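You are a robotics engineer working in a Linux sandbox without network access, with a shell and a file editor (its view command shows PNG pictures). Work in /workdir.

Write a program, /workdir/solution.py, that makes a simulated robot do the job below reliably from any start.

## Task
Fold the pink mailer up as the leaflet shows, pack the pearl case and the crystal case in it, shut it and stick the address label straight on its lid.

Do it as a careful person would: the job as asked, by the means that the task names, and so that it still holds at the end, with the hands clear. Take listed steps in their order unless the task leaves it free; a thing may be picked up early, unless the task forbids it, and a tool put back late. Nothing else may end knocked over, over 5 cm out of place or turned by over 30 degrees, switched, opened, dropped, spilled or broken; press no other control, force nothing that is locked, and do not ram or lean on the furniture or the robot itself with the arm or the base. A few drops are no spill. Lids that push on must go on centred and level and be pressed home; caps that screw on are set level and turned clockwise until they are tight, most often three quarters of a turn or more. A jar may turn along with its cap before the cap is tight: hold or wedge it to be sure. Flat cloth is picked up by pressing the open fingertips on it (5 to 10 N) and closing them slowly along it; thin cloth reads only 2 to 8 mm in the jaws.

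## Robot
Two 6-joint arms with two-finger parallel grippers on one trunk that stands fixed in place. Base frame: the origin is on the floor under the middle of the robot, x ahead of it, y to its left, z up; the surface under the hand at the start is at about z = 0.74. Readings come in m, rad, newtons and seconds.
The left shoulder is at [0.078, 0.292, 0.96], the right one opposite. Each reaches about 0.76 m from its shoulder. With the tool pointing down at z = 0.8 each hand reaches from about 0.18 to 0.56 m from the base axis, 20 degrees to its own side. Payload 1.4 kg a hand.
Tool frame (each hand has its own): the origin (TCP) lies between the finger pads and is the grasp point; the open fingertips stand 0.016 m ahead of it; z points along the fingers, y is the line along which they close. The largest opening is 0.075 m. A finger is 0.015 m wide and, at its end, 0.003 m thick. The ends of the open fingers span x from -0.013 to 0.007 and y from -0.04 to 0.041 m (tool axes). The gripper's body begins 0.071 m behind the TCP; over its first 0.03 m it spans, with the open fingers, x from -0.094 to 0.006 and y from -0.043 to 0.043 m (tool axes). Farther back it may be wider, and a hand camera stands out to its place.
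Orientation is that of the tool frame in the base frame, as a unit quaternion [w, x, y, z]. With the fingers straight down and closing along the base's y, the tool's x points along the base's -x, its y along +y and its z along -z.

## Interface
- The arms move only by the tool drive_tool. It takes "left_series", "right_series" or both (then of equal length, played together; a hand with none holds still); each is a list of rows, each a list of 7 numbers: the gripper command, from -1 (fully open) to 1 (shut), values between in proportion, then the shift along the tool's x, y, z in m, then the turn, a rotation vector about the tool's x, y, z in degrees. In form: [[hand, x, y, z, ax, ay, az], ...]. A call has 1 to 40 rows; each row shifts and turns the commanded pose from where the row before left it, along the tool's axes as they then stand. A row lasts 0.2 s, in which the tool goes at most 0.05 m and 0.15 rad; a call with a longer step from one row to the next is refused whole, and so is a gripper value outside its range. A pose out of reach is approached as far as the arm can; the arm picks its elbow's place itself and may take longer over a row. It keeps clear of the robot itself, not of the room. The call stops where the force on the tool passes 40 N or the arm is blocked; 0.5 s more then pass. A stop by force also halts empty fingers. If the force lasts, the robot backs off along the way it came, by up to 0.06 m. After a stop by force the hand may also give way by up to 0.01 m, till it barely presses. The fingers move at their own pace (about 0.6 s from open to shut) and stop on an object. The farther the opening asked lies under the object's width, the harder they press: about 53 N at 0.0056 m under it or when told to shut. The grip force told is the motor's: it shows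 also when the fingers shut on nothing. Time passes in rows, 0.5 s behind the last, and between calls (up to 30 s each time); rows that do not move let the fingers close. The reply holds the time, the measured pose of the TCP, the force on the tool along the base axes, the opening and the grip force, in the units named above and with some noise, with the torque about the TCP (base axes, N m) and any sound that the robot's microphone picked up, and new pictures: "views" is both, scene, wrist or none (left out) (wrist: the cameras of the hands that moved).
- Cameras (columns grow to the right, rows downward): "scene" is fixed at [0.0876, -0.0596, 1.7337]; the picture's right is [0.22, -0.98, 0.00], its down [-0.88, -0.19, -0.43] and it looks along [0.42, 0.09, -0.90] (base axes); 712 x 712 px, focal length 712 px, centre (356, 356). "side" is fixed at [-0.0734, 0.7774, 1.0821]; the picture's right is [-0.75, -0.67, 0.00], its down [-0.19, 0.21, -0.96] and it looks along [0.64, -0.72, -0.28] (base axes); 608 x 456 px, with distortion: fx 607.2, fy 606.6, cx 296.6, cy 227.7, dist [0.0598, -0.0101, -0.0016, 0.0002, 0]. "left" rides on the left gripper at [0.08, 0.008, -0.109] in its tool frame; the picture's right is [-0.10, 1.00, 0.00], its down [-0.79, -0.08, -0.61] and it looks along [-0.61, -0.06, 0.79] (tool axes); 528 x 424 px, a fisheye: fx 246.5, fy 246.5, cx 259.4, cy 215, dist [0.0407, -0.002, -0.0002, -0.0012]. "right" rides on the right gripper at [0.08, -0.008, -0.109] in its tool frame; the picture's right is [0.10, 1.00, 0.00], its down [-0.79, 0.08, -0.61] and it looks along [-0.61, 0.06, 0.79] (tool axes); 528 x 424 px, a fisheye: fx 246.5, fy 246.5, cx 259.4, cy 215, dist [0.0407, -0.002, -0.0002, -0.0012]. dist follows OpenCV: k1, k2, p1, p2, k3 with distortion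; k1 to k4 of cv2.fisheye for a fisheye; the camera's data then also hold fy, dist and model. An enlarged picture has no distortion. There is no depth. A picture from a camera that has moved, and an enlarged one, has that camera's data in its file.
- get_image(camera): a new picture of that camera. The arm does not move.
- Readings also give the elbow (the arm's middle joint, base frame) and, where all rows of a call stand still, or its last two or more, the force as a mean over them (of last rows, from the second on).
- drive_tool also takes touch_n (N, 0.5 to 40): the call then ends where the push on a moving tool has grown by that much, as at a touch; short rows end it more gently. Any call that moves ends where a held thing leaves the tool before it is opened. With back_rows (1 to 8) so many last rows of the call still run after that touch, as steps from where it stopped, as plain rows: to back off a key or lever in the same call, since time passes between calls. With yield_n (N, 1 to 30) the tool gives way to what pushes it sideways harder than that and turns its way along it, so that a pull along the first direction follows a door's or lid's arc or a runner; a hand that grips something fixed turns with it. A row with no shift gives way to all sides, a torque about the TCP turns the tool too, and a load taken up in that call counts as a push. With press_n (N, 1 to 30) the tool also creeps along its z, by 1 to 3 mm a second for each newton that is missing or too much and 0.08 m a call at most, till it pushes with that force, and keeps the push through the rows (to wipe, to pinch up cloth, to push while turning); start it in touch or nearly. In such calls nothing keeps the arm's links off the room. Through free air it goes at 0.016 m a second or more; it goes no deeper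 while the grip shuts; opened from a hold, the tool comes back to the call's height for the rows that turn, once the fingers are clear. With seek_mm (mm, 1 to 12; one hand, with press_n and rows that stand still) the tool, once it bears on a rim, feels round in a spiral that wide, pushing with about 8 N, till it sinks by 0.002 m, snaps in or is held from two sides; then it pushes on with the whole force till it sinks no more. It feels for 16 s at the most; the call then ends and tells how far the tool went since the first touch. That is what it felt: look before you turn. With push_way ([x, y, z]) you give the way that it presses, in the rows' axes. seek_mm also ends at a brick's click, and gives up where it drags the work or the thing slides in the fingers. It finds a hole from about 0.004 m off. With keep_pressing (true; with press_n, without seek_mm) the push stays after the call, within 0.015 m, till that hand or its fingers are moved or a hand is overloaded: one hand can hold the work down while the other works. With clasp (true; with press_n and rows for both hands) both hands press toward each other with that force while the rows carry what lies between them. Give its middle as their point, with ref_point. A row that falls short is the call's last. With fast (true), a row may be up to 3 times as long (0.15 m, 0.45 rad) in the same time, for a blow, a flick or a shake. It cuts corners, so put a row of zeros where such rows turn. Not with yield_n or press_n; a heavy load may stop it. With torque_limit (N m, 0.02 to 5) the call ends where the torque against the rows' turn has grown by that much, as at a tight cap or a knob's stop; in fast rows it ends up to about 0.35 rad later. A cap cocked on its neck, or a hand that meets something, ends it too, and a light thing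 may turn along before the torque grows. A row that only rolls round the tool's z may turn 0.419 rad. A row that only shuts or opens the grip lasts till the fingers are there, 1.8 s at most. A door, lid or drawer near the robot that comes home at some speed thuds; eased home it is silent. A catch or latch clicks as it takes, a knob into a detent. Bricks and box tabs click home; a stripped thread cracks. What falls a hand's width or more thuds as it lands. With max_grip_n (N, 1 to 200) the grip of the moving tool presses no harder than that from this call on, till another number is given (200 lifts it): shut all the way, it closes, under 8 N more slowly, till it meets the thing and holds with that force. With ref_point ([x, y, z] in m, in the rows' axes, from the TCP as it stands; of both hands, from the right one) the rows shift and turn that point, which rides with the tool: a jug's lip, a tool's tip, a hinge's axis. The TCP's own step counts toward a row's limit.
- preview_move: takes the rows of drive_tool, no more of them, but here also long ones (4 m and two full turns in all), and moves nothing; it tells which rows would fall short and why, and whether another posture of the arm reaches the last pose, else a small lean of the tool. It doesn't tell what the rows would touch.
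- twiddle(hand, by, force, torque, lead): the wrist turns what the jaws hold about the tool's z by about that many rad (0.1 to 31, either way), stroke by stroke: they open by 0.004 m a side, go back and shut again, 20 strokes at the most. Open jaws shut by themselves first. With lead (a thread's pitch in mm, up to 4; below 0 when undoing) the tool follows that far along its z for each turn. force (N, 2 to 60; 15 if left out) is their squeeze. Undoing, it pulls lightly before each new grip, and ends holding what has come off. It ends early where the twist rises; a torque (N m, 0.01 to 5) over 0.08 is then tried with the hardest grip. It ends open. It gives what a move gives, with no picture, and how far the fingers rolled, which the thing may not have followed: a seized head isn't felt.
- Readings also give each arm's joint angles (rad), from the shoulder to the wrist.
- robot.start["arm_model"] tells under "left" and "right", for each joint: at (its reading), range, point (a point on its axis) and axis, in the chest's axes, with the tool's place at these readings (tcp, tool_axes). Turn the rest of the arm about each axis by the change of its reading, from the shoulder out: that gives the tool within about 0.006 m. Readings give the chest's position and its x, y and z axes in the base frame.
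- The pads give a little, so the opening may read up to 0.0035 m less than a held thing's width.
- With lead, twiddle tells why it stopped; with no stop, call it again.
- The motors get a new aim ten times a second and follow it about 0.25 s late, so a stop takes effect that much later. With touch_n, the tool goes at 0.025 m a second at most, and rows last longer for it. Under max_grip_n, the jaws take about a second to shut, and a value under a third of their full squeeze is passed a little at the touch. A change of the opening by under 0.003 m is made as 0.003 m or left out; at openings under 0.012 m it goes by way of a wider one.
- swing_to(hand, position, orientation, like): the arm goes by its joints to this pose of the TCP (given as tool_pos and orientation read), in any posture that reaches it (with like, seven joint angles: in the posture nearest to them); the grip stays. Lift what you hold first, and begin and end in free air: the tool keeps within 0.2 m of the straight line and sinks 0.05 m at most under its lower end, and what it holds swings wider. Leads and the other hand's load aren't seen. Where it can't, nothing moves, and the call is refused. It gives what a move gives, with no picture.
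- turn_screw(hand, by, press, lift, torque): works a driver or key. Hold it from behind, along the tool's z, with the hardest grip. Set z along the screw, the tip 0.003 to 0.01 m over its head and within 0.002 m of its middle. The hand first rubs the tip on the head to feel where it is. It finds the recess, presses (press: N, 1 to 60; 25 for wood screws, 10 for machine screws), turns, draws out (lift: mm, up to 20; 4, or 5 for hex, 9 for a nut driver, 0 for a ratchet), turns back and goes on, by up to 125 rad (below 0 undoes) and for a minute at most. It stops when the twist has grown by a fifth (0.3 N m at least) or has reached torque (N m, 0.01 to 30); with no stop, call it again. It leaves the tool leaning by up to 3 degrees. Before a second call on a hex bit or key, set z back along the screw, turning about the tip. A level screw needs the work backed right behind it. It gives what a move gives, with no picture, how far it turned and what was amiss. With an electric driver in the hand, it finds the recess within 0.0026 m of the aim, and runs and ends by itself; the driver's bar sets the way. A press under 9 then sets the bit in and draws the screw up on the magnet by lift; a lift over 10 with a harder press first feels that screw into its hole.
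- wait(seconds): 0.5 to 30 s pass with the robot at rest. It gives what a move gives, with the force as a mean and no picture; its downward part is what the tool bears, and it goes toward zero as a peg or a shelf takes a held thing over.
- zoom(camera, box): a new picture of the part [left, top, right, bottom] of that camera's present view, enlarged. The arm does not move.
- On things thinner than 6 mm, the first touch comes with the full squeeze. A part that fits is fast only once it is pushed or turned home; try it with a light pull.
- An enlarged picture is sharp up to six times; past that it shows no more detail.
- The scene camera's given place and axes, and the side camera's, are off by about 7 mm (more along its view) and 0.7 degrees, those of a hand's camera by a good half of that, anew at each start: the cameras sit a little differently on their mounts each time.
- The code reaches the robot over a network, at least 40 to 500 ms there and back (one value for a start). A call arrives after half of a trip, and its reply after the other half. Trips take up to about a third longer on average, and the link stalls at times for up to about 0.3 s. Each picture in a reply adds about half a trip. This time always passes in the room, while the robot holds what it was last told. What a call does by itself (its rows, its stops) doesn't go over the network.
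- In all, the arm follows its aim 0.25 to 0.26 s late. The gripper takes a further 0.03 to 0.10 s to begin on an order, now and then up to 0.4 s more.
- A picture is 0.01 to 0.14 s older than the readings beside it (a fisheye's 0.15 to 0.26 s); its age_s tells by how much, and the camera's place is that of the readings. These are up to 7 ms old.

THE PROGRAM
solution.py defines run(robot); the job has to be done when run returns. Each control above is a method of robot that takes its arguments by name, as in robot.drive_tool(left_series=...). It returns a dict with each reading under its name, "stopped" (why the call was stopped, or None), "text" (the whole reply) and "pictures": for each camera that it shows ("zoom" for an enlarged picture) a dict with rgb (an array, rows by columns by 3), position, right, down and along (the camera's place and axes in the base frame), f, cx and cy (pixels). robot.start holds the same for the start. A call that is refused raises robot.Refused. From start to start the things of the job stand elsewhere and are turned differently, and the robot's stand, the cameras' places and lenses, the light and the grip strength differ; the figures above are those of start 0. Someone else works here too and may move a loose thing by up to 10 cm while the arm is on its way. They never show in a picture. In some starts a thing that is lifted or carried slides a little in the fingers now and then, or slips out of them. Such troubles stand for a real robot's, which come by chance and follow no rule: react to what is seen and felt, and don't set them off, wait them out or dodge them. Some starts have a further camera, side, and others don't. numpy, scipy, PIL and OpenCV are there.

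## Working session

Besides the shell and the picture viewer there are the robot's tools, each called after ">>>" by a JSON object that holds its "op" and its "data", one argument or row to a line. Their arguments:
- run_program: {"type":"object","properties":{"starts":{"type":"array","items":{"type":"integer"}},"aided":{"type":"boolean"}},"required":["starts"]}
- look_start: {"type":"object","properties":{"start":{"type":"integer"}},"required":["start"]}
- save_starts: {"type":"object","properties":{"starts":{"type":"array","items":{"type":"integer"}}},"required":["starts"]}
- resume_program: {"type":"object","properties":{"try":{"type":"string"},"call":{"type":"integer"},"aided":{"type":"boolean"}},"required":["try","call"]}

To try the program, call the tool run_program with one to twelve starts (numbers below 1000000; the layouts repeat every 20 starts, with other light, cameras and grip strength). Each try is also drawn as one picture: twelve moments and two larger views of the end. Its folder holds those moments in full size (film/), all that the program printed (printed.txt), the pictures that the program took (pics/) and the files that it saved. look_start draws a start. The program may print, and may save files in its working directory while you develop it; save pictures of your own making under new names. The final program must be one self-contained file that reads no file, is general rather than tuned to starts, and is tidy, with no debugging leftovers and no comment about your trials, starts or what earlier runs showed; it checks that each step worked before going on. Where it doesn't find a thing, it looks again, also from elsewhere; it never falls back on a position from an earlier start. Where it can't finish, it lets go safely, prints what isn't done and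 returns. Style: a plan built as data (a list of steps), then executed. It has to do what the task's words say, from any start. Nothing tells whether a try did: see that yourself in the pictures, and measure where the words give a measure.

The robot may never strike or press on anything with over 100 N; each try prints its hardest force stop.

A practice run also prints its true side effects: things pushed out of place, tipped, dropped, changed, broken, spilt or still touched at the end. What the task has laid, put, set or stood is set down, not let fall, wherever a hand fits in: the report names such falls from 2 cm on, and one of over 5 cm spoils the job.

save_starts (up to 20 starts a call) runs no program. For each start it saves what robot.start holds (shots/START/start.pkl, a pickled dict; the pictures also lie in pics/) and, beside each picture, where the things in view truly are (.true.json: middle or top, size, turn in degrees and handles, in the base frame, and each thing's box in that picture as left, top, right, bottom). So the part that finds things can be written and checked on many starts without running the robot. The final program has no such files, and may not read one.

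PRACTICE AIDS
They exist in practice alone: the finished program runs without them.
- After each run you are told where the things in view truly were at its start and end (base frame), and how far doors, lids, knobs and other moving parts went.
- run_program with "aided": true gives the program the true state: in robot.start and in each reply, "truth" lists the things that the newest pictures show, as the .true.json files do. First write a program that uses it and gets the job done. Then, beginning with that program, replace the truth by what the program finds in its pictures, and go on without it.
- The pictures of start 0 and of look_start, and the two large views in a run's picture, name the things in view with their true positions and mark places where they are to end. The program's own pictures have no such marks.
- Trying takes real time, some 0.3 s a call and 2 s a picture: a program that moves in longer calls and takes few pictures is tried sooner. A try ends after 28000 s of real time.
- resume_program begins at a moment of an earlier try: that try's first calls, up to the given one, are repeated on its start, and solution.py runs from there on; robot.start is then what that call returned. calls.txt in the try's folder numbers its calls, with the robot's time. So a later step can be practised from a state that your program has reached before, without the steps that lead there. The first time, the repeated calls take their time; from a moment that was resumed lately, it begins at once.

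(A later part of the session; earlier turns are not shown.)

View /workdir/runs/126_start100/film.png

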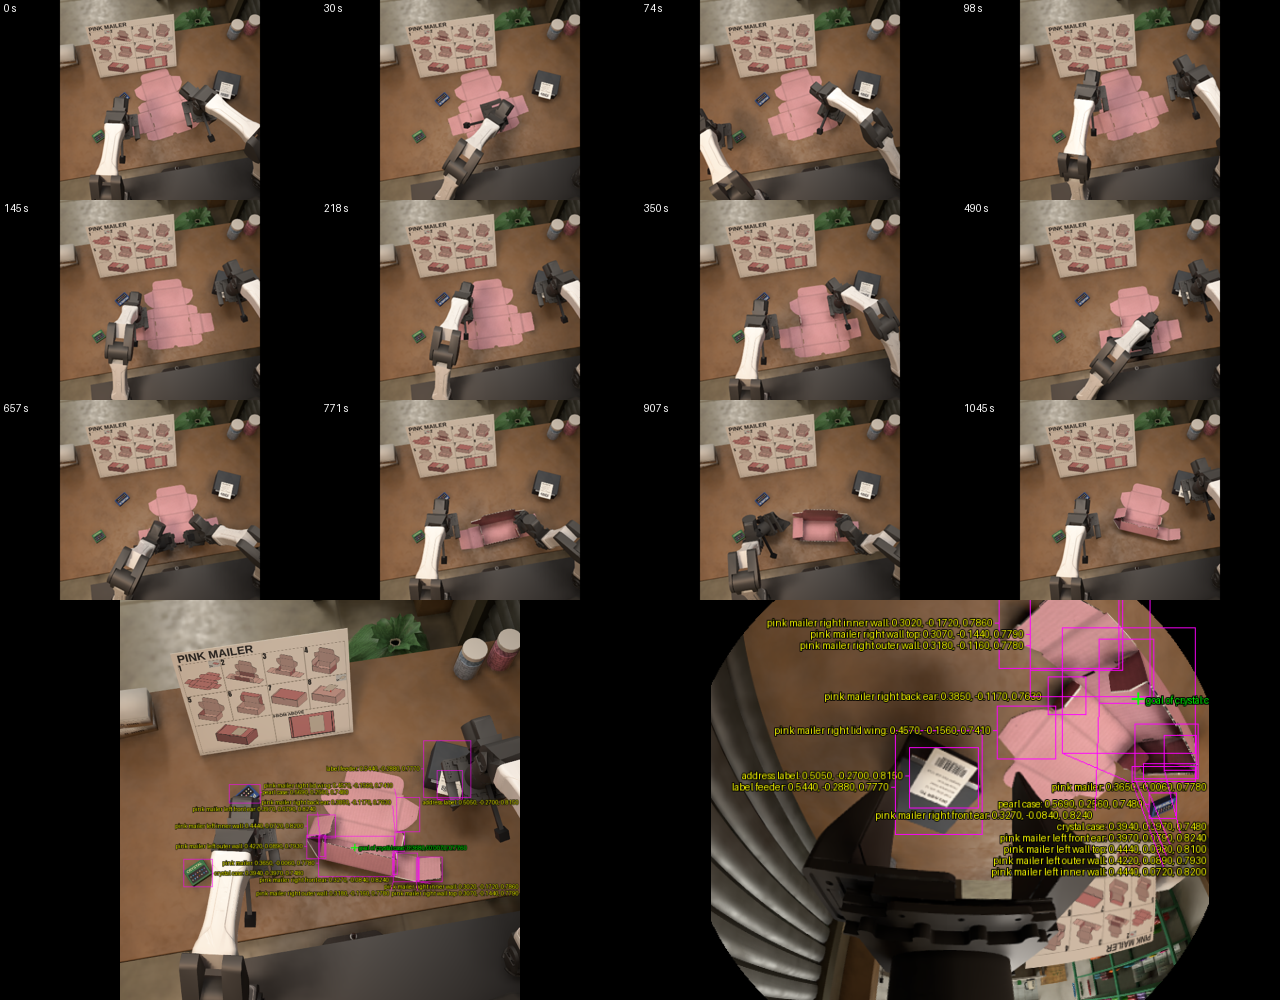

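```bash
cd /workdir/dev; cat p_job.py
```

```text
# ---------------------------------------------------------------- carrying moves out

TRAY_FLOOR = (0.16, 0.1, 0.02)     # where a case is clear of the wings and the tuck flap
APART = 0.02        # the two wrists have to keep this far apart, m
AMPLE = 0.014       # more room than this is no better, m
STATIONS = np.array([(x, y, yaw) for x in np.arange(0.27, 0.45, 0.01) for y in np.arange(-0.14, 0.15, 0.02)
                     for yaw in range(-138, -47, 6)])
SPOTS = np.array([(x, y, 0) for x in np.arange(0.25, 0.66, 0.025) for y in np.arange(-0.55, 0.56, 0.025)])
AROUND = np.mgrid[-0.27:0.271:0.005, -0.27:0.271:0.005].reshape(2, -1).T
BEARINGS = [(0, 0, 0), (60, 0, 0), (-70, 0, 0), (0, 20, 180), (0, 15, 90), (-70, 15, 0)]    # body, tilt and lean of a left hand that slides things
LAGGING = {'mailer': 0.61} | dict.fromkeys(CASES, 0.25)     # how far the fingertips slip on a thing that they slide, per m of its way
POSTS = [(0.35, 0.25, 0), (0.30, 0.42, 70), (0.42, 0.19, 0), (0.30, 0.17, -50)]    # where the left hand looks round from: x, y, body
DETOURS = list(product((0, -0.07, -0.15, 0.06), (0, 0.08, 0.16), (0, 0.05, 0.11)))


def rehearse(moves, before=()):
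    """The poses that moves lead each hand through, and those that the two hands have at once: [{hand: (tips, axes, gaps)}]."""
    def unlike(a, b):
        return np.linalg.norm(a.tip - b.tip) + 0.1 * np.linalg.norm(a.axes - b.axes) + abs(a.gap - b.gap)

    now, kept = dict(before), {}
    for verb, hand, aims, _ in moves:
        for i, one in enumerate(aims, 1):
            now[hand] = completed(one, now.get(hand, one))
            for hands, least in (((hand,), 0.002 if i == len(aims) else 0.01), (HANDS, 0.025)):
                if now.keys() >= set(hands) and all(sum(unlike(now[h], old[h]) for h in hands) > least for old in kept.setdefault(hands, [])):
                    kept[hands].append(dict(now))
        if verb in ('leave', 'spare'):
            now.pop(hand, None)
    return [{h: [np.array([old[h][i] for old in frames]) for i in range(3)] for h in hands} for hands, frames in kept.items()]


def in_batches(rate, poses):
    """`rate(poses)`, worked out for a few poses at a time to spare the memory."""
    return np.concatenate([rate(poses[i:i + 64]) for i in range(0, len(poses), 64)])


def differing(a, b):
    """About how far (m) the mailer's rim moves between two poses."""
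    return np.linalg.norm((a - b)[..., :2], axis=-1) + 0.002 * np.abs(wrap((a - b)[..., 2]))


def moved(one, pose):
    """An aim of a thing's own frame in the base frame."""
    origin, axes = placed(pose)
    changes = {'tip': lambda v: origin + axes @ v, 'axes': lambda v: axes @ v, 'push': lambda v: np.r_[axes @ v[:3], axes @ v[3:]]}
    return one._replace(**{key: change(getattr(one, key)) for key, change in changes.items() if getattr(one, key) is not None})


class Job:
    """What is known about the things, and the means to move among them."""

    def __init__(self, robot):
        self.rig = Rig(robot)
        self.poses = {}
        self.angles = self.seen = dict.fromkeys(CREASES, 0.0)   # as they should be now, and as they were last seen
        self.locked, self.packed = set(), set()
        self.room = None
        self.busy = {}      # the hands that touch something, with their last aims in that thing's frame
        self.kept = None    # the one of them that must not let go
        self.carried = {}   # what each hand carries
        self.seat = None    # where the feeder presented the label
        self.pinch = None
        self.working = []   # the creases that the present step bends

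    def fingertip(self, hand):
        """Where a hand is in the mailer's frame."""
        origin, axes = placed(self.poses['mailer'])
        return axes.T @ (self.rig.where(hand)[0] - origin)

    def blocks(self, but=None):
        """The cases that lie on the table."""
        return {name: Block(self.poses[name], size) for name, size in CASES.items()
                if name not in (but, *self.packed, *self.carried.values())}

    def state(self):
        return np.r_[self.poses['mailer'], [self.angles[name] for name in CREASES]]

    def card(self):
        return cKDTree(in_room(self.poses['mailer'], card_points(self.angles)))

    def lookout(self, hand):
        return Aim(np.array([0.36 - SIGN[hand] * 0.04, np.clip(self.poses['mailer'][1], -0.1, 0.1) + SIGN[hand] * 0.25, 0.93]),
                   stance(0, 6, 180), 0.0 if hand in self.carried else OPENING)

    def leeway(self, hand, tips, axes, gaps, blocks=(), card=None):
        """By how much (m) each of these poses of a hand is within reach and clear of everything."""
        arm = self.rig.arms[hand]
        postures = arm.read_at(tips, axes)
        balls = hull(tips, axes, gaps)
        clear = np.fmin(self.room.clearance(balls), from_blocks(BEAM[:1], hull(*arm.pose(postures), gaps))) - 0.005
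        clear = np.minimum(clear, from_blocks(blocks, balls))
        if card:
            clear = np.minimum(clear, card.query(balls, distance_upper_bound=0.08)[0])
        ends = balls[..., FINGERTIPS, :]
        footing = np.where(ends[..., 2] < TABLE + 0.008, on_map(self.room.top, ends) - 0.006, 1.0)
        barred = [np.linalg.norm(tips - bad.tip, axis=-1) + 0.06 * np.linalg.norm(axes - bad.axes, axis=(-2, -1)) - 0.02 for bad in self.rig.barred[hand]]
        return np.min([(clear - BALLS).min(-1), footing.min(-1), 0.25 * (arm.margin(postures) - 0.04), *barred], 0)

    def slack(self, rehearsal, poses, blocks=(), card=None):
        """The least leeway of rehearsed moves, for each pose of the thing that they are meant for."""
        def room(some):
            turns = placed(some)[1][:, None]
            there = {hand: (in_room(some, tips), turns @ axes, gaps) for hand, (tips, axes, gaps) in part.items()}
            rooms = AMPLE + 4 * (apart(self.rig.arms, there) - APART) if len(part) == 2 else self.leeway(*part, *there[min(part)], blocks, card)
            return rooms.min(1, initial=1.0)

        least = np.full(len(poses), 1.0)
        for part in sorted(rehearsal, key=len):
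            hopeful = least > -0.01
            if hopeful.any():
                least[hopeful] = np.minimum(least[hopeful], in_batches(room, poses[hopeful]))
        return least

    def perform(self, moves, thing='mailer'):
        for verb, hand, aims, options in (move for move in moves if move.verb != 'spare'):
            for one in aims:
                self.busy[hand] = completed(one, self.busy.get(hand, one))
            arguments = [hand, [moved(one, self.poses[thing]) for one in aims]] if hand else []
            getattr(self, verb)(*arguments, **options)

    def swing(self, hand, goal, rest=0):
        """Take the freest of many ways to the goal."""
        rig, card, blocks, other = self.rig, self.card(), self.blocks().values(), self.rig.aim[OTHER[hand]]
        rig.correct(hand, -rig.arms[hand].shift)
        tips, axes = rig.arms[hand].arc(rig.aim[hand][:2], goal[:2], 0.04)
        if np.isnan(tips).any():
            rig.bar(hand, goal)
        bump = np.sin(np.linspace(0, np.pi, len(tips) + 1)[1:, None])
        ways = np.array([tips + np.minimum(steep * bump, 1) * detour * [1, SIGN[hand], 1] for steep in (2, 1) for detour in DETOURS])
        turns = np.broadcast_to(axes, ways.shape + (3,))
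        room = np.minimum(self.leeway(hand, ways, turns, goal.gap, blocks, card),
                          apart(rig.arms, {hand: (ways, turns, goal.gap), OTHER[hand]: other[:3]}) - APART)
        if hand in self.carried:
            room = np.minimum(room, card.query(ways, distance_upper_bound=0.08)[0] - 0.04)
        strain = np.clip(0.02 - rig.arms[hand].margin(rig.arms[hand].read_at(ways, turns)), 0, None)
        best = np.argmin((np.clip(AMPLE - room, 0, None) ** 2 + 10 * strain).sum(1) + 2e-4 * np.abs(ways - tips).max(1).sum(1))
        log_way(hand, room[best], best)
        way = [Aim(tip, turned, goal.gap, FREE) for tip, turned in zip(ways[best], axes)]
        rig.travel({hand: way[(len(way) - 1) % 2::2]}, rest=rest, carrying=hand in self.carried)

    def withdraw(self, hand):
        if hand not in self.busy and np.linalg.norm(self.rig.aim[hand].tip - self.lookout(hand).tip) > 0.05:
            self.swing(hand, self.lookout(hand), rest=2)

    def approach(self, hand, aims, by):
        self.withdraw(OTHER[hand])
        self.swing(hand, aims[0], rest=2)
        if by:
            self.glance(hand, by)

    def play(self, ways, **options):
        stop = self.rig.play(ways, carrying=bool(self.carried.keys() & ways.keys()), **options)
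        if stop:
            raise Trouble(f'a hand was stopped: {stop}')

    def go(self, hand, aims, settle=False, **options):
        self.play({hand: aims}, **options)
        if settle:
            self.rig.settle(hand)

    def leave(self, hand, aims, **options):
        self.carried.pop(hand, None)
        if aims:
            self.go(hand, aims, **options)
        self.busy.pop(hand, None)
        self.kept = None if self.kept == hand else self.kept
        self.swing(hand, self.lookout(hand), rest=2)

    def expect(self, fact, otherwise):
        if not fact:
            raise Trouble(otherwise)

    def bearing(self, hand, _):
        self.expect(np.linalg.norm(self.rig.where(hand)[0] - self.rig.aim[hand].tip) < 0.014, f'the {hand} hand has missed its hold')

    def keep(self, hand, _):
        self.expect(self.holds(hand, CARD), 'the card is not in the fingers')
        self.kept = hand

    def creased(self, bent):
        self.angles = self.angles | bent

    def hold(self, seconds):
        self.rig.call('wait', seconds=seconds)

    def holds(self, hand, width):
        return -np.interp(width, [0.002, 0.04], [0.001, 0.007]) < self.rig.gap(hand) - width < 0.003

    def held(self, hand, _, name, width):
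        self.expect(self.holds(hand, width), f'the {name} is not in the fingers')
        self.carried[hand] = name

    def sticky(self, hand, _):
        self.carried[hand] = 'label'

    def recover(self):
        """Let go of whatever the hands touch, but not of the label, and draw them back."""
        if self.kept and not self.holds(self.kept, CARD):
            self.kept = None
        for hand in sorted(self.busy.keys() - {self.kept}, key=self.rig.gap, reverse=True):
            now = self.rig.aim[hand]
            gap = 0.0 if self.carried.get(hand) == 'label' else min(max(self.rig.gap(hand), now.gap) + 0.012, OPENING)
            ways = now.tip + np.array([(0.045, 0.035), (0.045, 0), (0, 0.035), (0.015, 0)]) @ [UP, -now.axes[:, 2]]
            clear = ways[np.argmax(np.minimum(self.leeway(hand, ways, np.array([now.axes] * 4), gap), 0.005))]
            self.rig.play({hand: [Aim(push=FREE), Aim(gap=gap, rows=3), Aim(clear)]}, step=0.015, max_grip_n=200 if gap else 30)
            if gap:
                self.carried.pop(hand, None)
            del self.busy[hand]
            self.withdraw(hand)

    # ------------------------------------------------------------ looking

    def glance(self, hand, name):
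        """Check from close by that a thing is still in its place, and learn how far the hand is off there."""
        view, pose, tip = self.rig.see(hand), self.poses[name], self.rig.aim[hand].tip
        if name == 'mailer':
            edges, kind = card_edges([view], self.state()), OF_CARD
        elif name == 'label':
            edges, kind = label_edges([view], pose, FEEDER[2]), OF_LABEL
        else:
            edges, kind = case_edges([view], name, pose, self.state()), OF_BLOCK
        shift, share = seeming_shift(view, edges[0], kind, tip)
        log_glance(self, hand, name, view, shift, share)
        if share < 0.35 or np.linalg.norm(shift) > (0.015 if share > 0.6 else 0.008):
            raise Trouble(f'the {name} is not where it was')
        self.rig.correct(hand, -shift)

    def close_views(self):
        """What the free hands' cameras and the fixed ones show of the mailer."""
        free = [hand for hand in HANDS if hand not in self.busy]
        for hand in free:
            self.withdraw(hand)
        points = in_room(self.poses['mailer'], card_points(self.angles, True))
        return [view for view in [self.rig.see(hand) for hand in free] + [self.rig.see(name, points, 20) for name in self.rig.fixed] if view]

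    def look_round(self):
        """More and more views of the whole table, from one post after another."""
        free, views = [hand for hand in HANDS if hand not in self.busy], []
        for x, y, body in POSTS:
            posts = {hand: self.lookout(hand)._replace(tip=np.array([x, SIGN[hand] * y, 0.98]), axes=stance(SIGN[hand] * body, 10, 180)) for hand in free}
            self.rig.travel({hand: self.rig.direct(hand, post) for hand, post in posts.items()}, rest=2)
            views += [self.rig.see(name) for name in (*free, *self.rig.fixed)]
            yield views

    def look(self, bent=None):
        """Find the mailer anew; `bent` tells which creases should have changed, and to what."""
        bent, before, pose = bent or {}, self.seen, self.poses['mailer']
        raised = [name for name in CREASES if name in bent or abs(before[name]) > 4]
        self.creased(bent)
        for views in chain([self.close_views()], self.look_round()):
            fits = [find_card(views[-6:], pose, self.angles, bent)]
            if any(abs(before[name] - angle) > 20 for name, angle in bent.items()):
                fits += [fit for fit in [find_card(views[-6:], pose, before, bent)] if fit[2] > fits[0][2] + 0.05]
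            if fits[-1][2] < 0.68:
                fits += [find_card(views[-6:], start, before, raised) for start in (pose, pink_middle(views, pose, before))]
            found, angles, share = max(fits, key=lambda fit: fit[2])
            log_look(self, views[-6:], bent, found, angles, share)
            if share > 0.58:
                self.poses['mailer'] = found
                self.angles = self.seen = snapped(angles, self.locked)
                return views
        raise Trouble('the mailer is not to be seen')

    def locate(self, *names, least=1):
        """Find cases or the label anew, from at least so many posts."""
        missing = set(names)
        for count, views in enumerate(self.look_round(), 1):
            for name in sorted(missing) if count >= least else ():
                pose, share = find_label(views) if name == 'label' else find_case(views, name, self.state(), self.poses.get(name))
                log_locate(self, views, name, pose, share)
                near = share and np.linalg.norm((pose - self.poses.get(name, pose))[:2]) < 0.12
                if share > (0.5 if count == len(POSTS) else 0.7 if near else 0.85):
                    self.poses[name] = pose
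                    missing.remove(name)
            if not missing:
                return views
        raise Trouble(f'the {missing.pop()} is not to be seen')

    # ------------------------------------------------------------ making room for a step
< truncated lines 283-378 >
...s = tips + 0.005 * np.sin(np.radians(tilt)) * UP
            balls = (hull(ends, axes, 0.014) - origins[:, None, None]) @ turns[:, None]
            rooms = [self.leeway(hand, ends + over * UP, np.broadcast_to(axes, ends.shape + (3,)), 0.014, self.blocks(name).values())
                     for over in (0, 0.07)] + [footing, (raised.query(balls, distance_upper_bound=0.06)[0] - BALLS).min(-1) - 0.004]
            steps = np.cumprod(np.min(rooms, 0) > 0, 0).sum(0)
            strokes[hand] += [(count, ends[:, i], axes) for i, count in enumerate(steps) if count > 2]
        return strokes

    def drag(self, name, route, points, height):
        """Slide a thing along the first part of the route under the fingertips: of both hands if they can, for one cannot turn it."""
        strokes = self.strokes(name, route, points, height)
        teams = [(0.01 * one[0], {hand: one}) for hand in HANDS for one in strokes[hand]]
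        teams += [(min(a[0], b[0]) + 25 * min(np.linalg.norm(a[1][0] - b[1][0]), 0.24), {'left': a, 'right': b})
                  for a in strokes['left'] for b in strokes['right'] if a[1][0, 1] > b[1][0, 1] + 0.09]
        for _, team in sorted(teams, key=lambda team: -team[0]):
            count = min(steps for steps, _, _ in team.values())
            poses = {hand: (tips[:count], np.array([axes] * count), 0.014) for hand, (_, tips, axes) in team.items()}
            if len(team) == 1 or apart(self.rig.arms, poses).min() > APART:
                break
        else:
            raise Trouble(f'no hand can slide the {name}')
        log('  drag', name, count, 'of', len(route), [(h, t[0].round(2), a[0][:, 0].round(1)) for h, (t, a, _) in poses.items()])

        def over(hand, i, height, force=0, pull=0, rows=1):
            tips, axes, gap = poses[hand]
            return Aim(tips[i] + height * UP, axes[i], gap, push(pull * unit(tips[i] - tips[i - 1]) - force * UP), rows)

        for hand in team:
            self.swing(hand, over(hand, 0, 0.07))
        self.busy.update(dict.fromkeys(team))
        self.play({h: [over(h, 0, 0.005), over(h, 0, 0, rows=2), over(h, 0, 0, 5.5)] for h in team}, rest=1)
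        self.play({h: [over(h, i, 0, 5.5, 3.3) for i in range(1, count)] for h in team}, step=0.012, rest=2)
        self.poses[name] = route[count - 1]
        self.play({h: [over(h, -1, 0, 3), over(h, -1, 0), over(h, -1, 0.07)] for h in team})
        for hand in team:
            self.leave(hand, [])

    # ------------------------------------------------------------ moving the cases

    def ways_to_take(self, name, candidates):
        """Those of the grips by which the case can be taken, each with its leeway."""
        pose, blocks, card = self.poses[name][None], self.blocks(name).values(), self.card()
        rated = [(self.slack(rehearse(take(name, grip, 2)), pose, blocks, card)[0], grip) for grip in candidates]
        return [(min(room, AMPLE), grip) for room, grip in rated if room > 0]

    def carry(self, name, grip, goal, floor=0):
        """Take a case to the goal, or back to where it was if it cannot be set down there."""
        start = self.poses[name]
        try:
            self.perform(take(name, grip), name)
            self.poses[name] = goal
            self.perform(put(name, grip, floor), name)
        except Trouble:
            if grip.hand in self.carried and self.holds(grip.hand, grip.width / 1000):
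                self.poses[name] = start
                self.play({grip.hand: [Aim(np.r_[self.rig.aim[grip.hand].tip[:2], TABLE + CARRY / 1000], push=FREE)]})
                self.perform(put(name, grip), name)
            self.carried.clear()
            raise

    def stow(self, names, swept):
        """Set one of these cases down well away from the swept points, where it will be easy to pack."""
        self.locate(*names)
        away = cKDTree(swept[swept[:, 2] < TABLE + 0.06, :2]).query(SPOTS[:, :2])[0]
        for name in names:
            blocks, card, free = self.blocks(name).values(), self.card(), self.bare(name)
            merit = np.minimum(away, 0.14) - 0.15 * np.linalg.norm(SPOTS[:, :2] - self.poses[name][:2], axis=1)
            spots = SPOTS[np.argsort(-np.where((free > 0.055) & (away > 0.055), merit, -1))[:30]]
            goals = (spots[:, None] + np.arange(0, 180, 20)[:, None] * UP).reshape(-1, 3)
            handy = np.max([self.slack(rehearse(take(name, grip)), goals, blocks, card) for grip in grips(name, [PACKING_LEAN])], 0)
            for _, grip in sorted(self.ways_to_take(name, grips(name, (20, 35, 5, 50, -15), True)), key=lambda way: -way[0]):
                both = np.concatenate([goals, goals + 180 * UP])
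                room = np.minimum(self.slack(rehearse(put(name, grip)), both, blocks, card), np.tile(handy, 2))
                if room.max() > 0.005:
                    goal = both[np.argmax(np.minimum(room, AMPLE) - 0.0003 * np.tile(np.arange(len(goals)) // 9, 2))]
                    log('  stow', name, self.poses[name].round(3), grip, goal.round(3))
                    return self.carry(name, grip, goal)
        self.fetch(names[0])

    def bare(self, name):
        """How much bare table there is round each spot, if this case is not counted."""
        places = SPOTS + TABLE * UP
        return np.min([on_map(self.room.top, places), self.room.clearance(places), from_blocks(self.blocks(name).values(), places) - 0.02], 0)

    def fetch(self, name):
        """Slide a case that no hand can take to the nearest spot where one can; it lags behind the fingertips."""
        start, blocks, card = self.poses[name], self.blocks(name).values(), self.card()
        goals = SPOTS[(self.bare(name) > 0.045) & (card.query(SPOTS + TABLE * UP)[0] > 0.05)] + start * UP
        room = np.max([self.slack(rehearse(take(name, grip, 2)), goals, blocks, card) for grip in grips(name, (35, 5))], 0)
        goal = goals[np.argmax(np.minimum(room, AMPLE) - 0.15 * np.linalg.norm(goals - start, axis=1))]
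        length, width, height = CASES[name]
        top = AROUND[(np.abs(AROUND) < [length / 2, width / 2]).all(1)]
        self.drag(name, np.linspace(start, goal + 0.03 * unit(goal - start), 12), np.c_[top, np.full(len(top), height)], height)


# ---------------------------------------------------------------- the steps; each one checks that it has worked

def measure(job):
    job.poses['mailer'] = calibrate(job.rig)


def survey(job):
    views = job.locate('label', *CASES, least=3)
    job.room = Room(views, job.poses['mailer'], Block(feeder_pose(job.poses['label']), FEEDER))
    job.look()


def bend(job, wanted, moves, *arguments):
    """Make the moves unless the creases are at the wanted angles already: {crease: (least, usual, most)}."""
    def amiss():
        return [name for name, (least, _, most) in wanted.items() if not least <= job.angles[name] <= most]

    job.working = list(wanted)
    if amiss():
        job.make_room(moves(job, *arguments))
        job.perform(moves(job, *arguments))
        job.look({name: usual for name, (_, usual, _) in wanted.items()})
    for name in amiss():
        raise Trouble(f'the {name} stands at {job.angles[name]:.0f} degrees')


def lock(job, hand, moves):
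    """Roll a side wall over and lock it."""
    job.working = ['back'] + [f'{hand} {name}' for name in ('outer', 'top', 'inner')]
    if job.kept or not latched(job):
        job.make_room(moves(job))
        job.perform(moves(job))
    job.look(dict.fromkeys(job.working, 89.7))
    if min(job.angles['back'], job.angles[f'{hand} outer']) < 80:
        job.rig.clicks = 0
        raise Trouble(f'the {hand} wall has not locked')
    job.locked.add(hand)
    job.angles = job.seen = snapped(job.angles, job.locked)


def pack(job, name, place):
    """Take a case and set it down on the tray's floor, `place` mm right of the middle."""
    def in_tray(grip):
        return np.r_[in_room(job.poses['mailer'], [(place / 1000, 0.004, 0)])[0, :2], job.poses['mailer'][2] + 90 - grip.body]

    for _ in range(5):
        job.locate(name)
        corners = in_room(job.poses[name], [(x, y, 0) for x in (-0.5, 0.5) for y in (-0.5, 0.5)] * np.array(CASES[name]))
        if from_blocks([Block(job.poses['mailer'], TRAY_FLOOR, -0.01)], corners).max() < 0:
            return job.packed.add(name)
        job.make_room([go('left', *[aim((place, 4, z), pointing(0, PACKING_LEAN, 180), 55) for z in (7, CARRY)])])
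        ways = [(min(room, job.slack(rehearse(put(name, grip, 1.6)), in_tray(grip)[None])[0]), grip)
                for room, grip in job.ways_to_take(name, grips(name, [PACKING_LEAN]))]
        room, grip = max(ways, default=(0, None))
        log('  pack', name, room, grip)
        if room > 0:
            job.carry(name, grip, in_tray(grip), 1.6)
        else:
            job.stow([name], job.card().data)
        job.look()
    raise Trouble(f'the {name} is not in the mailer')


def choose_pinch(job):
    """The first of the roomiest ways to take the label by which it can also be laid on the lid."""
    job.room.feeder = Block(feeder_pose(job.seat), np.subtract(FEEDER, 0.014))     # now the fingers have to come close to it
    rooms = {pinch: min(job.slack(rehearse(peel(pinch)), job.seat[None])[0], 0.005) for pinch in PINCHES}
    for pinch in sorted(rooms, key=rooms.get, reverse=True):
        if rooms[pinch] > -0.015 and job.rating(rehearse(stick(pinch)), STATIONS).max() > 0.005:
            log('  pinch', pinch, rooms[pinch])
            return pinch
    raise Trouble('no hand can reach the label')


def label_on_feeder(job, views):
    """Where the label lies, at its seat or behind it, and how well the views bear that out."""
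    way = heading(job.seat[2] + 90)
    pose, share = max((fit_label(views, job.seat + back * way) for back in np.arange(0, 0.05, 0.012)), key=lambda fit: fit[1])
    face = in_room(pose, list(product(np.linspace(-0.022, 0.022, 5), np.linspace(-0.01, 0.03, 5), FEEDER[2:])))
    return pose, share * (max(view.sample(view.colours.white, view.project(face)).mean() for view in views) > 0.6)


def slipped_back(job):
    """Find the label anew. Returns how far (mm) it has slipped back from where its feeder presented it."""
    for views in job.look_round() if job.seat is not None else ():
        pose, share = label_on_feeder(job, views)
        log_locate(job, views, 'label', pose, share)
        if share > 0.7:
            job.poses['label'] = pose
            return 1000 * (pose - job.seat) @ heading(pose[2] + 90)
    before = job.poses['label']
    job.locate('label', least=3)
    found, job.poses['label'] = job.poses['label'], before
    job.expect(np.linalg.norm((found - before)[:2]) < 0.12, 'the label is not on its feeder')
    job.poses['label'] = job.seat = found
    return 0


def peel_label(job):
    if not job.carried:
        job.expect(slipped_back(job) < 12, 'the label has slipped back on its feeder')
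        job.pinch = choose_pinch(job)
        job.make_room(stick(job.pinch))
        job.perform(peel(job.pinch), 'label')
        job.busy.clear()
        job.withdraw(job.pinch.hand)
    share = label_on_feeder(job, [job.rig.see(name) for name in (job.pinch.hand, *job.rig.fixed)])[1]
    log('  note left on feeder', round(share, 2))
    if share > 0.57:
        job.carried.clear()
        raise Trouble('the label is still on its feeder')


def label_on_lid(job):
    """Where on the lid the label lies (mm)."""
    views, (origin, axes) = job.look(), placed(job.poses['mailer'])
    pose, share = fit_label(views, np.r_[(origin + axes @ np.r_[LABEL_AT, 0] / 1000)[:2], job.poses['mailer'][2]], LID_TOP / 1000)
    log_case(job, views, 'label', (pose, share))
    if share < 0.4:
        raise Trouble('the label is not on the lid')
    return 1000 * (axes.T @ (placed(pose)[0] - origin))[:2]


def stick_label(job):
    if job.carried:
        job.make_room(stick(job.pinch))
        job.perform(stick(job.pinch))
    label_on_lid(job)


def smooth_label(job):
    middle = label_on_lid(job)
    job.make_room(smooth('left', middle))
    job.perform(smooth('left', middle))
    label_on_lid(job)


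# ---------------------------------------------------------------- the plan

PLAN = [('measure the arms against the mailer', measure),
        ('look round', survey),
        *[(f'loosen the {h} inner wall', bend, {f'{h} inner': (13, 19, 180)}, flip, h, f'{h} inner', 0, 0, 42) for h in HANDS],
        *[step for h in HANDS for step in (
            (f'lift the {h} back ear', bend, {f'{h} back ear': (6.5, 10, 180)}, flip, h, f'{h} back ear', 72, 0, 33),
            (f'fold the {h} back ear', bend, {f'{h} back ear': (88, 98, 125)}, sweep, h, f'{h} back ear', 74, 0, 25, 0, 163,
             (-SIDE[h] * 45, -20), pointing(0, 15, SIDE[h] * 90), 1.2))],
        ('lift the front wall', bend, {'front': (11, 18, 180)}, flip, 'left', 'front', -70, -90, 35),
        ('raise the front wall', bend, {'front': (81, 89, 98)}, sweep, 'left', 'front', -66, -90, 1, 75, 159, (55, 0), pointing(0, 32, -90), 3.5),
        *[(f'fold the {h} front ear', bend, {f'{h} front ear': (86, 98, 135)}, fold_front_ear, h) for h in HANDS[::-1]],
        ('lift the back wall', bend, {'back': (24, 35, 95)}, lift_back),
        ('lock the left side wall', lock, 'left', lock_left),
        ('lock the right side wall', lock, 'right', lock_right),
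        ('pack the pearl case', pack, 'pearl case', 30),
        ('pack the crystal case', pack, 'crystal case', -30),
        *[(f'fold the {h} wing', bend, {f'{h} wing': (83, 91, 100)}, fold_wing, h) for h in HANDS[::-1]],
        ('fold the tuck flap', bend, {'tuck': (52, 62, 130), 'lid': (-40, -12, 40)}, fold_tuck),
        ('shut the lid', bend, {'lid': (85, 90, 95)}, shut),
        ('peel the label off its feeder', peel_label),
        ('lay the label on the lid', stick_label),
        ('press the label on', smooth_label)]
TRIES = 12


def attempt(job, step, *arguments):
    """Carry a step out, afresh after each trouble. Returns the last trouble, or None if the step is done."""
    job.working, job.rig.clicks, job.rig.barred = [], 0, {hand: [] for hand in HANDS}
    for count in range(TRIES):
        try:
            if count and job.room:
                job.recover()
                job.look({name: job.angles[name] for name in job.working})
            return step(job, *arguments)
        except Trouble as trouble:
            log('  TROUBLE', trouble)
            last = trouble
    return last


def let_go(job):
    """Leave everything lying, with the hands clear."""
    job.kept = None
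    job.recover()
    if job.carried:
        job.perform(put_back(job.pinch), 'label')


def run(robot):
    job = Job(robot)
    for done, (name, *step) in enumerate(PLAN):
        trouble = attempt(job, *step)
        if trouble:
            print(f'Could not {name}: {trouble}. Not done: ' + '; '.join(name for name, *_ in PLAN[done:]) + '.')
            attempt(job, let_go)
            return
    print('The mailer is folded, packed, shut and labelled.')
```

```bash
cd /workdir/runs; sed -n 355,445p 126_start100/calls.txt | cut -c1-100 | paste - - - ; ls 126_start100/pics | grep png | tail -70 | tr '\n' ' '; sed -n 283,380p ../dev/p_job.py
```

```text
355 775.0 s drive_tool	356 775.3 s get_image	357 775.7 s zoom
358 776.2 s zoom	359 781.8 s drive_tool	360 782.1 s get_image
361 785.3 s drive_tool	362 791.7 s drive_tool	363 793.5 s drive_tool
364 795.1 s drive_tool	365 796.5 s drive_tool	366 798.1 s drive_tool
367 799.9 s drive_tool	368 801.9 s drive_tool	369 804.3 s drive_tool
370 812.1 s wait	371 813.3 s drive_tool	372 817.9 s drive_tool
373 821.1 s drive_tool	374 822.7 s drive_tool	375 825.5 s drive_tool
376 827.7 s drive_tool	377 829.3 s drive_tool	378 830.7 s drive_tool
379 832.1 s drive_tool	380 833.5 s drive_tool	381 834.9 s drive_tool
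382 836.3 s drive_tool	383 839.3 s drive_tool	384 840.7 s drive_tool
385 847.3 s drive_tool	386 849.7 s drive_tool	387 852.8 s drive_tool
388 853.1 s get_image	389 853.5 s zoom	390 854.0 s zoom
391 858.8 s drive_tool	392 859.1 s get_image	393 859.5 s zoom
394 860.0 s zoom	395 864.9 s drive_tool	396 865.2 s get_image
397 868.0 s drive_tool	398 871.5 s drive_tool	399 871.8 s get_image
400 872.2 s zoom	401 872.6 s zoom	402 878.8 s drive_tool
403 879.0 s get_image	404 879.5 s zoom	405 879.9 s zoom
406 887.2 s drive_tool	407 887.5 s get_image	408 890.3 s drive_tool
409 893.8 s drive_tool	410 894.1 s get_image	411 894.5 s zoom
412 895.0 s zoom	413 900.8 s drive_tool	414 901.0 s get_image
415 901.5 s zoom	416 901.9 s zoom	417 906.7 s drive_tool
418 907.0 s get_image	419 909.8 s drive_tool	420 913.3 s drive_tool
421 913.5 s get_image	422 914.0 s zoom	423 914.4 s zoom
424 917.8 s drive_tool	425 918.0 s get_image	426 918.5 s zoom
427 918.9 s zoom	428 923.5 s drive_tool	429 923.8 s get_image
430 926.6 s drive_tool	431 930.2 s drive_tool	432 930.5 s get_image
433 930.9 s zoom	434 931.3 s zoom	435 934.9 s drive_tool
436 935.1 s get_image	437 935.6 s zoom	438 936.0 s zoom
439 940.7 s drive_tool	440 941.0 s get_image	441 943.8 s drive_tool
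442 947.3 s drive_tool	443 947.6 s get_image	444 948.0 s zoom
445 948.5 s zoom		
437_left.png 438_zoom.png 439_zoom.png 442_left.png 443_zoom.png 444_zoom.png 446_left.png 449_left.png 450_zoom.png 451_zoom.png 453_left.png 454_zoom.png 455_zoom.png 457_left.png 460_left.png 461_zoom.png 462_zoom.png 464_left.png 465_zoom.png 466_zoom.png 469_left.png 472_left.png 473_zoom.png 474_zoom.png 476_left.png 477_zoom.png 478_zoom.png 480_left.png 483_left.png 484_zoom.png 485_zoom.png 487_left.png 488_zoom.png 489_zoom.png 491_left.png 494_left.png 495_zoom.png 496_zoom.png 499_left.png 500_zoom.png 501_zoom.png 503_left.png 506_left.png 507_zoom.png 508_zoom.png 510_left.png 511_zoom.png 512_zoom.png 514_left.png 517_left.png 518_zoom.png 519_zoom.png 521_left.png 522_zoom.png 523_zoom.png 525_left.png 528_left.png 529_zoom.png 530_zoom.png 533_left.png 534_zoom.png 535_zoom.png 537_left.png 540_left.png 541_zoom.png 542_zoom.png 544_left.png 545_zoom.png 546_zoom.png 548_left.png 
    def lying(self, poses, blocks=()):
        """By how much the mailer, folded as it is, would keep clear of things and on the table at these poses."""
        def room(some):
            there = in_room(some, points)
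            clear = np.minimum(self.room.clearance(there), from_blocks(blocks, there))
            return np.minimum(clear.min(-1) - 0.002, on_map(self.room.top, in_room(some, base)).min(-1) + 0.015)

        points, base = np.vstack([card_points(self.angles, True), card_points(self.angles)]), card_points({}, True)[:4]
        points = points[np.unique((points / 0.015).round(), axis=0, return_index=True)[1]]
        return in_batches(room, poses.reshape(-1, 3)).reshape(poses.shape[:-1])

    def rating(self, aims, poses, blocks=()):
        rating = self.lying(poses, blocks)
        fit = rating > min(-0.005, np.median(rating))
        if fit.any():
            rating[fit] = np.minimum(rating[fit], self.slack(aims, poses[fit], blocks))
        return np.where(fit, np.minimum(rating, AMPLE), -1.0)

    def route(self, goal):
        """Poses that lead the mailer to the goal, bulging as far as it takes to pass things by."""
        start, middle = self.poses['mailer'], np.array([[0, 0.043, 0]])
        spin = wrap(goal[2] - start[2])
        ends = in_room(np.array([start, goal]), middle)[:, 0]
        t = np.linspace(0, 1, int(max(abs(spin) / 5, np.linalg.norm(ends[1] - ends[0]) / 0.012)) + 3)[:, None]
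        turned = start * UP + t * spin * UP
        straight = turned + ends[0] + t * (ends[1] - ends[0]) - in_room(turned, middle)[:, 0]
        bulges = np.array([(x, y, 0) for x in np.arange(-0.08, 0.09, 0.02) for y in np.arange(-0.08, 0.09, 0.02)])
        routes = straight + np.sin(np.pi * t) * bulges[:, None]
        cost = (np.clip(0.018 - self.lying(routes), 0, None) ** 2).mean(1) + 2e-4 * np.linalg.norm(bulges, axis=1)
        return routes[cost.argmin()]

    def make_room(self, moves):
        """Shift the mailer, and any case that is in the way, till the moves can be made."""
        aims, stations = rehearse(moves, self.busy), STATIONS
        for _ in range(16):
            here, blocks = self.poses['mailer'], self.blocks()
            if self.rating(aims, here[None], blocks.values())[0] >= 0:
                return
            poses = np.vstack([stations, here])
            far = np.abs(np.c_[poses[:, :2] - here[:2], poses[:, 1], wrap(poses[:, 2] + 90)]) @ [0.02, 0.02, 0.03, 0.0002]
            rating = self.rating(aims, poses, blocks.values())
            if not self.busy and (rating - far).max() < 0.75 * AMPLE - far.min():
                rating = np.maximum(rating, self.rating(aims, poses) - 0.25 * AMPLE)
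            goal = poses[np.argmax(rating - far)]
            log('  room', here.round(3), '->', goal.round(3), f'rating {rating[np.argmax(rating - far)] * 1000:.0f}')
            if self.rating(aims, goal[None])[0] < 0:
                break
            route = self.route(goal)
            swept = np.vstack([in_room(route, card_points(self.angles)).reshape(-1, 3)] + [
                hull(in_room(goal, tips), placed(goal)[1] @ axes, gaps).reshape(-1, 3) for part in aims for tips, axes, gaps in part.values()])
            crowding = [name for name, block in blocks.items() if from_blocks([block], swept).min() < 0.012]
            if crowding and not self.busy:
                self.stow(crowding, swept)
                self.look()
                continue
            self.shift(route)
            self.look()
            if differing(self.poses['mailer'], here) < 0.004:
                stations = stations[differing(stations, goal) > 0.025]
        raise Trouble('there is no room to work on the mailer')

    def shift(self, route):
        """Take the mailer along the route, or along its first part: by its front wall if that stands free."""
        if self.busy:
            return self.tow(route)
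        reach = {hand: np.cumprod(self.slack(rehearse(take_front(hand)), route) > 0).sum() for hand in HANDS}
        hand, shut = max(reach, key=reach.get), self.angles['lid'] > 45
        if shut or self.angles['front'] < 70 or reach[hand] < 3:
            return self.drag('mailer', route, card_points(self.angles) + CARD / 2 * UP, 0.0545 if shut else CARD)
        self.perform(take_front(hand))
        self.tow(route[:reach[hand]])
        self.perform(release_front(hand))

    def tow(self, route):
        """Lead the mailer along the route with the hand that holds it."""
        (hand, grip), = self.busy.items()
        self.go(hand, [moved(grip._replace(push=FREE), pose) for pose in route] + [moved(grip, route[-1])], step=0.008, rest=2)
        self.poses['mailer'] = route[-1]

    def strokes(self, name, route, points, height):
        """For each hand, ways to bear on a thing's level top while it goes along the route: (steps that work, tips, axes)."""
        top = cKDTree(points[np.abs(points[:, 2] - height) < 0.003, :2])
        off = cKDTree(AROUND[top.query(AROUND)[0] > 0.007])
        raised = cKDTree(np.vstack([points[points[:, 2] > height + 0.004], UP]))
        spots = top.data[np.unique((top.data / 0.025).round(), axis=0, return_index=True)[1]]
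        way = [np.c_[spots, np.full(len(spots), height)]]
        for a, b in zip(route, route[1:]):
            way.append(way[-1] + (in_room(b, way[-1]) - in_room(a, way[-1])) @ placed(b)[1] * LAGGING[name])
        tips, (origins, turns) = in_room(route, way), placed(route)
        gone = np.linalg.norm(tips - tips[0], axis=-1)
        footing = np.minimum(off.query(np.array(way)[..., :2])[0] - 0.014 - 0.1 * gone, 0.12 - gone)
        strokes = {hand: [] for hand in HANDS}
        for hand, (body, tilt, lean) in product(set(HANDS) - set(self.carried), BEARINGS):
            axes = stance(SIGN[hand] * body, tilt, SIGN[hand] * lean)
            ends = tips + 0.005 * np.sin(np.radians(tilt)) * UP
            balls = (hull(ends, axes, 0.014) - origins[:, None, None]) @ turns[:, None]
            rooms = [self.leeway(hand, ends + over * UP, np.broadcast_to(axes, ends.shape + (3,)), 0.014, self.blocks(name).values())
```

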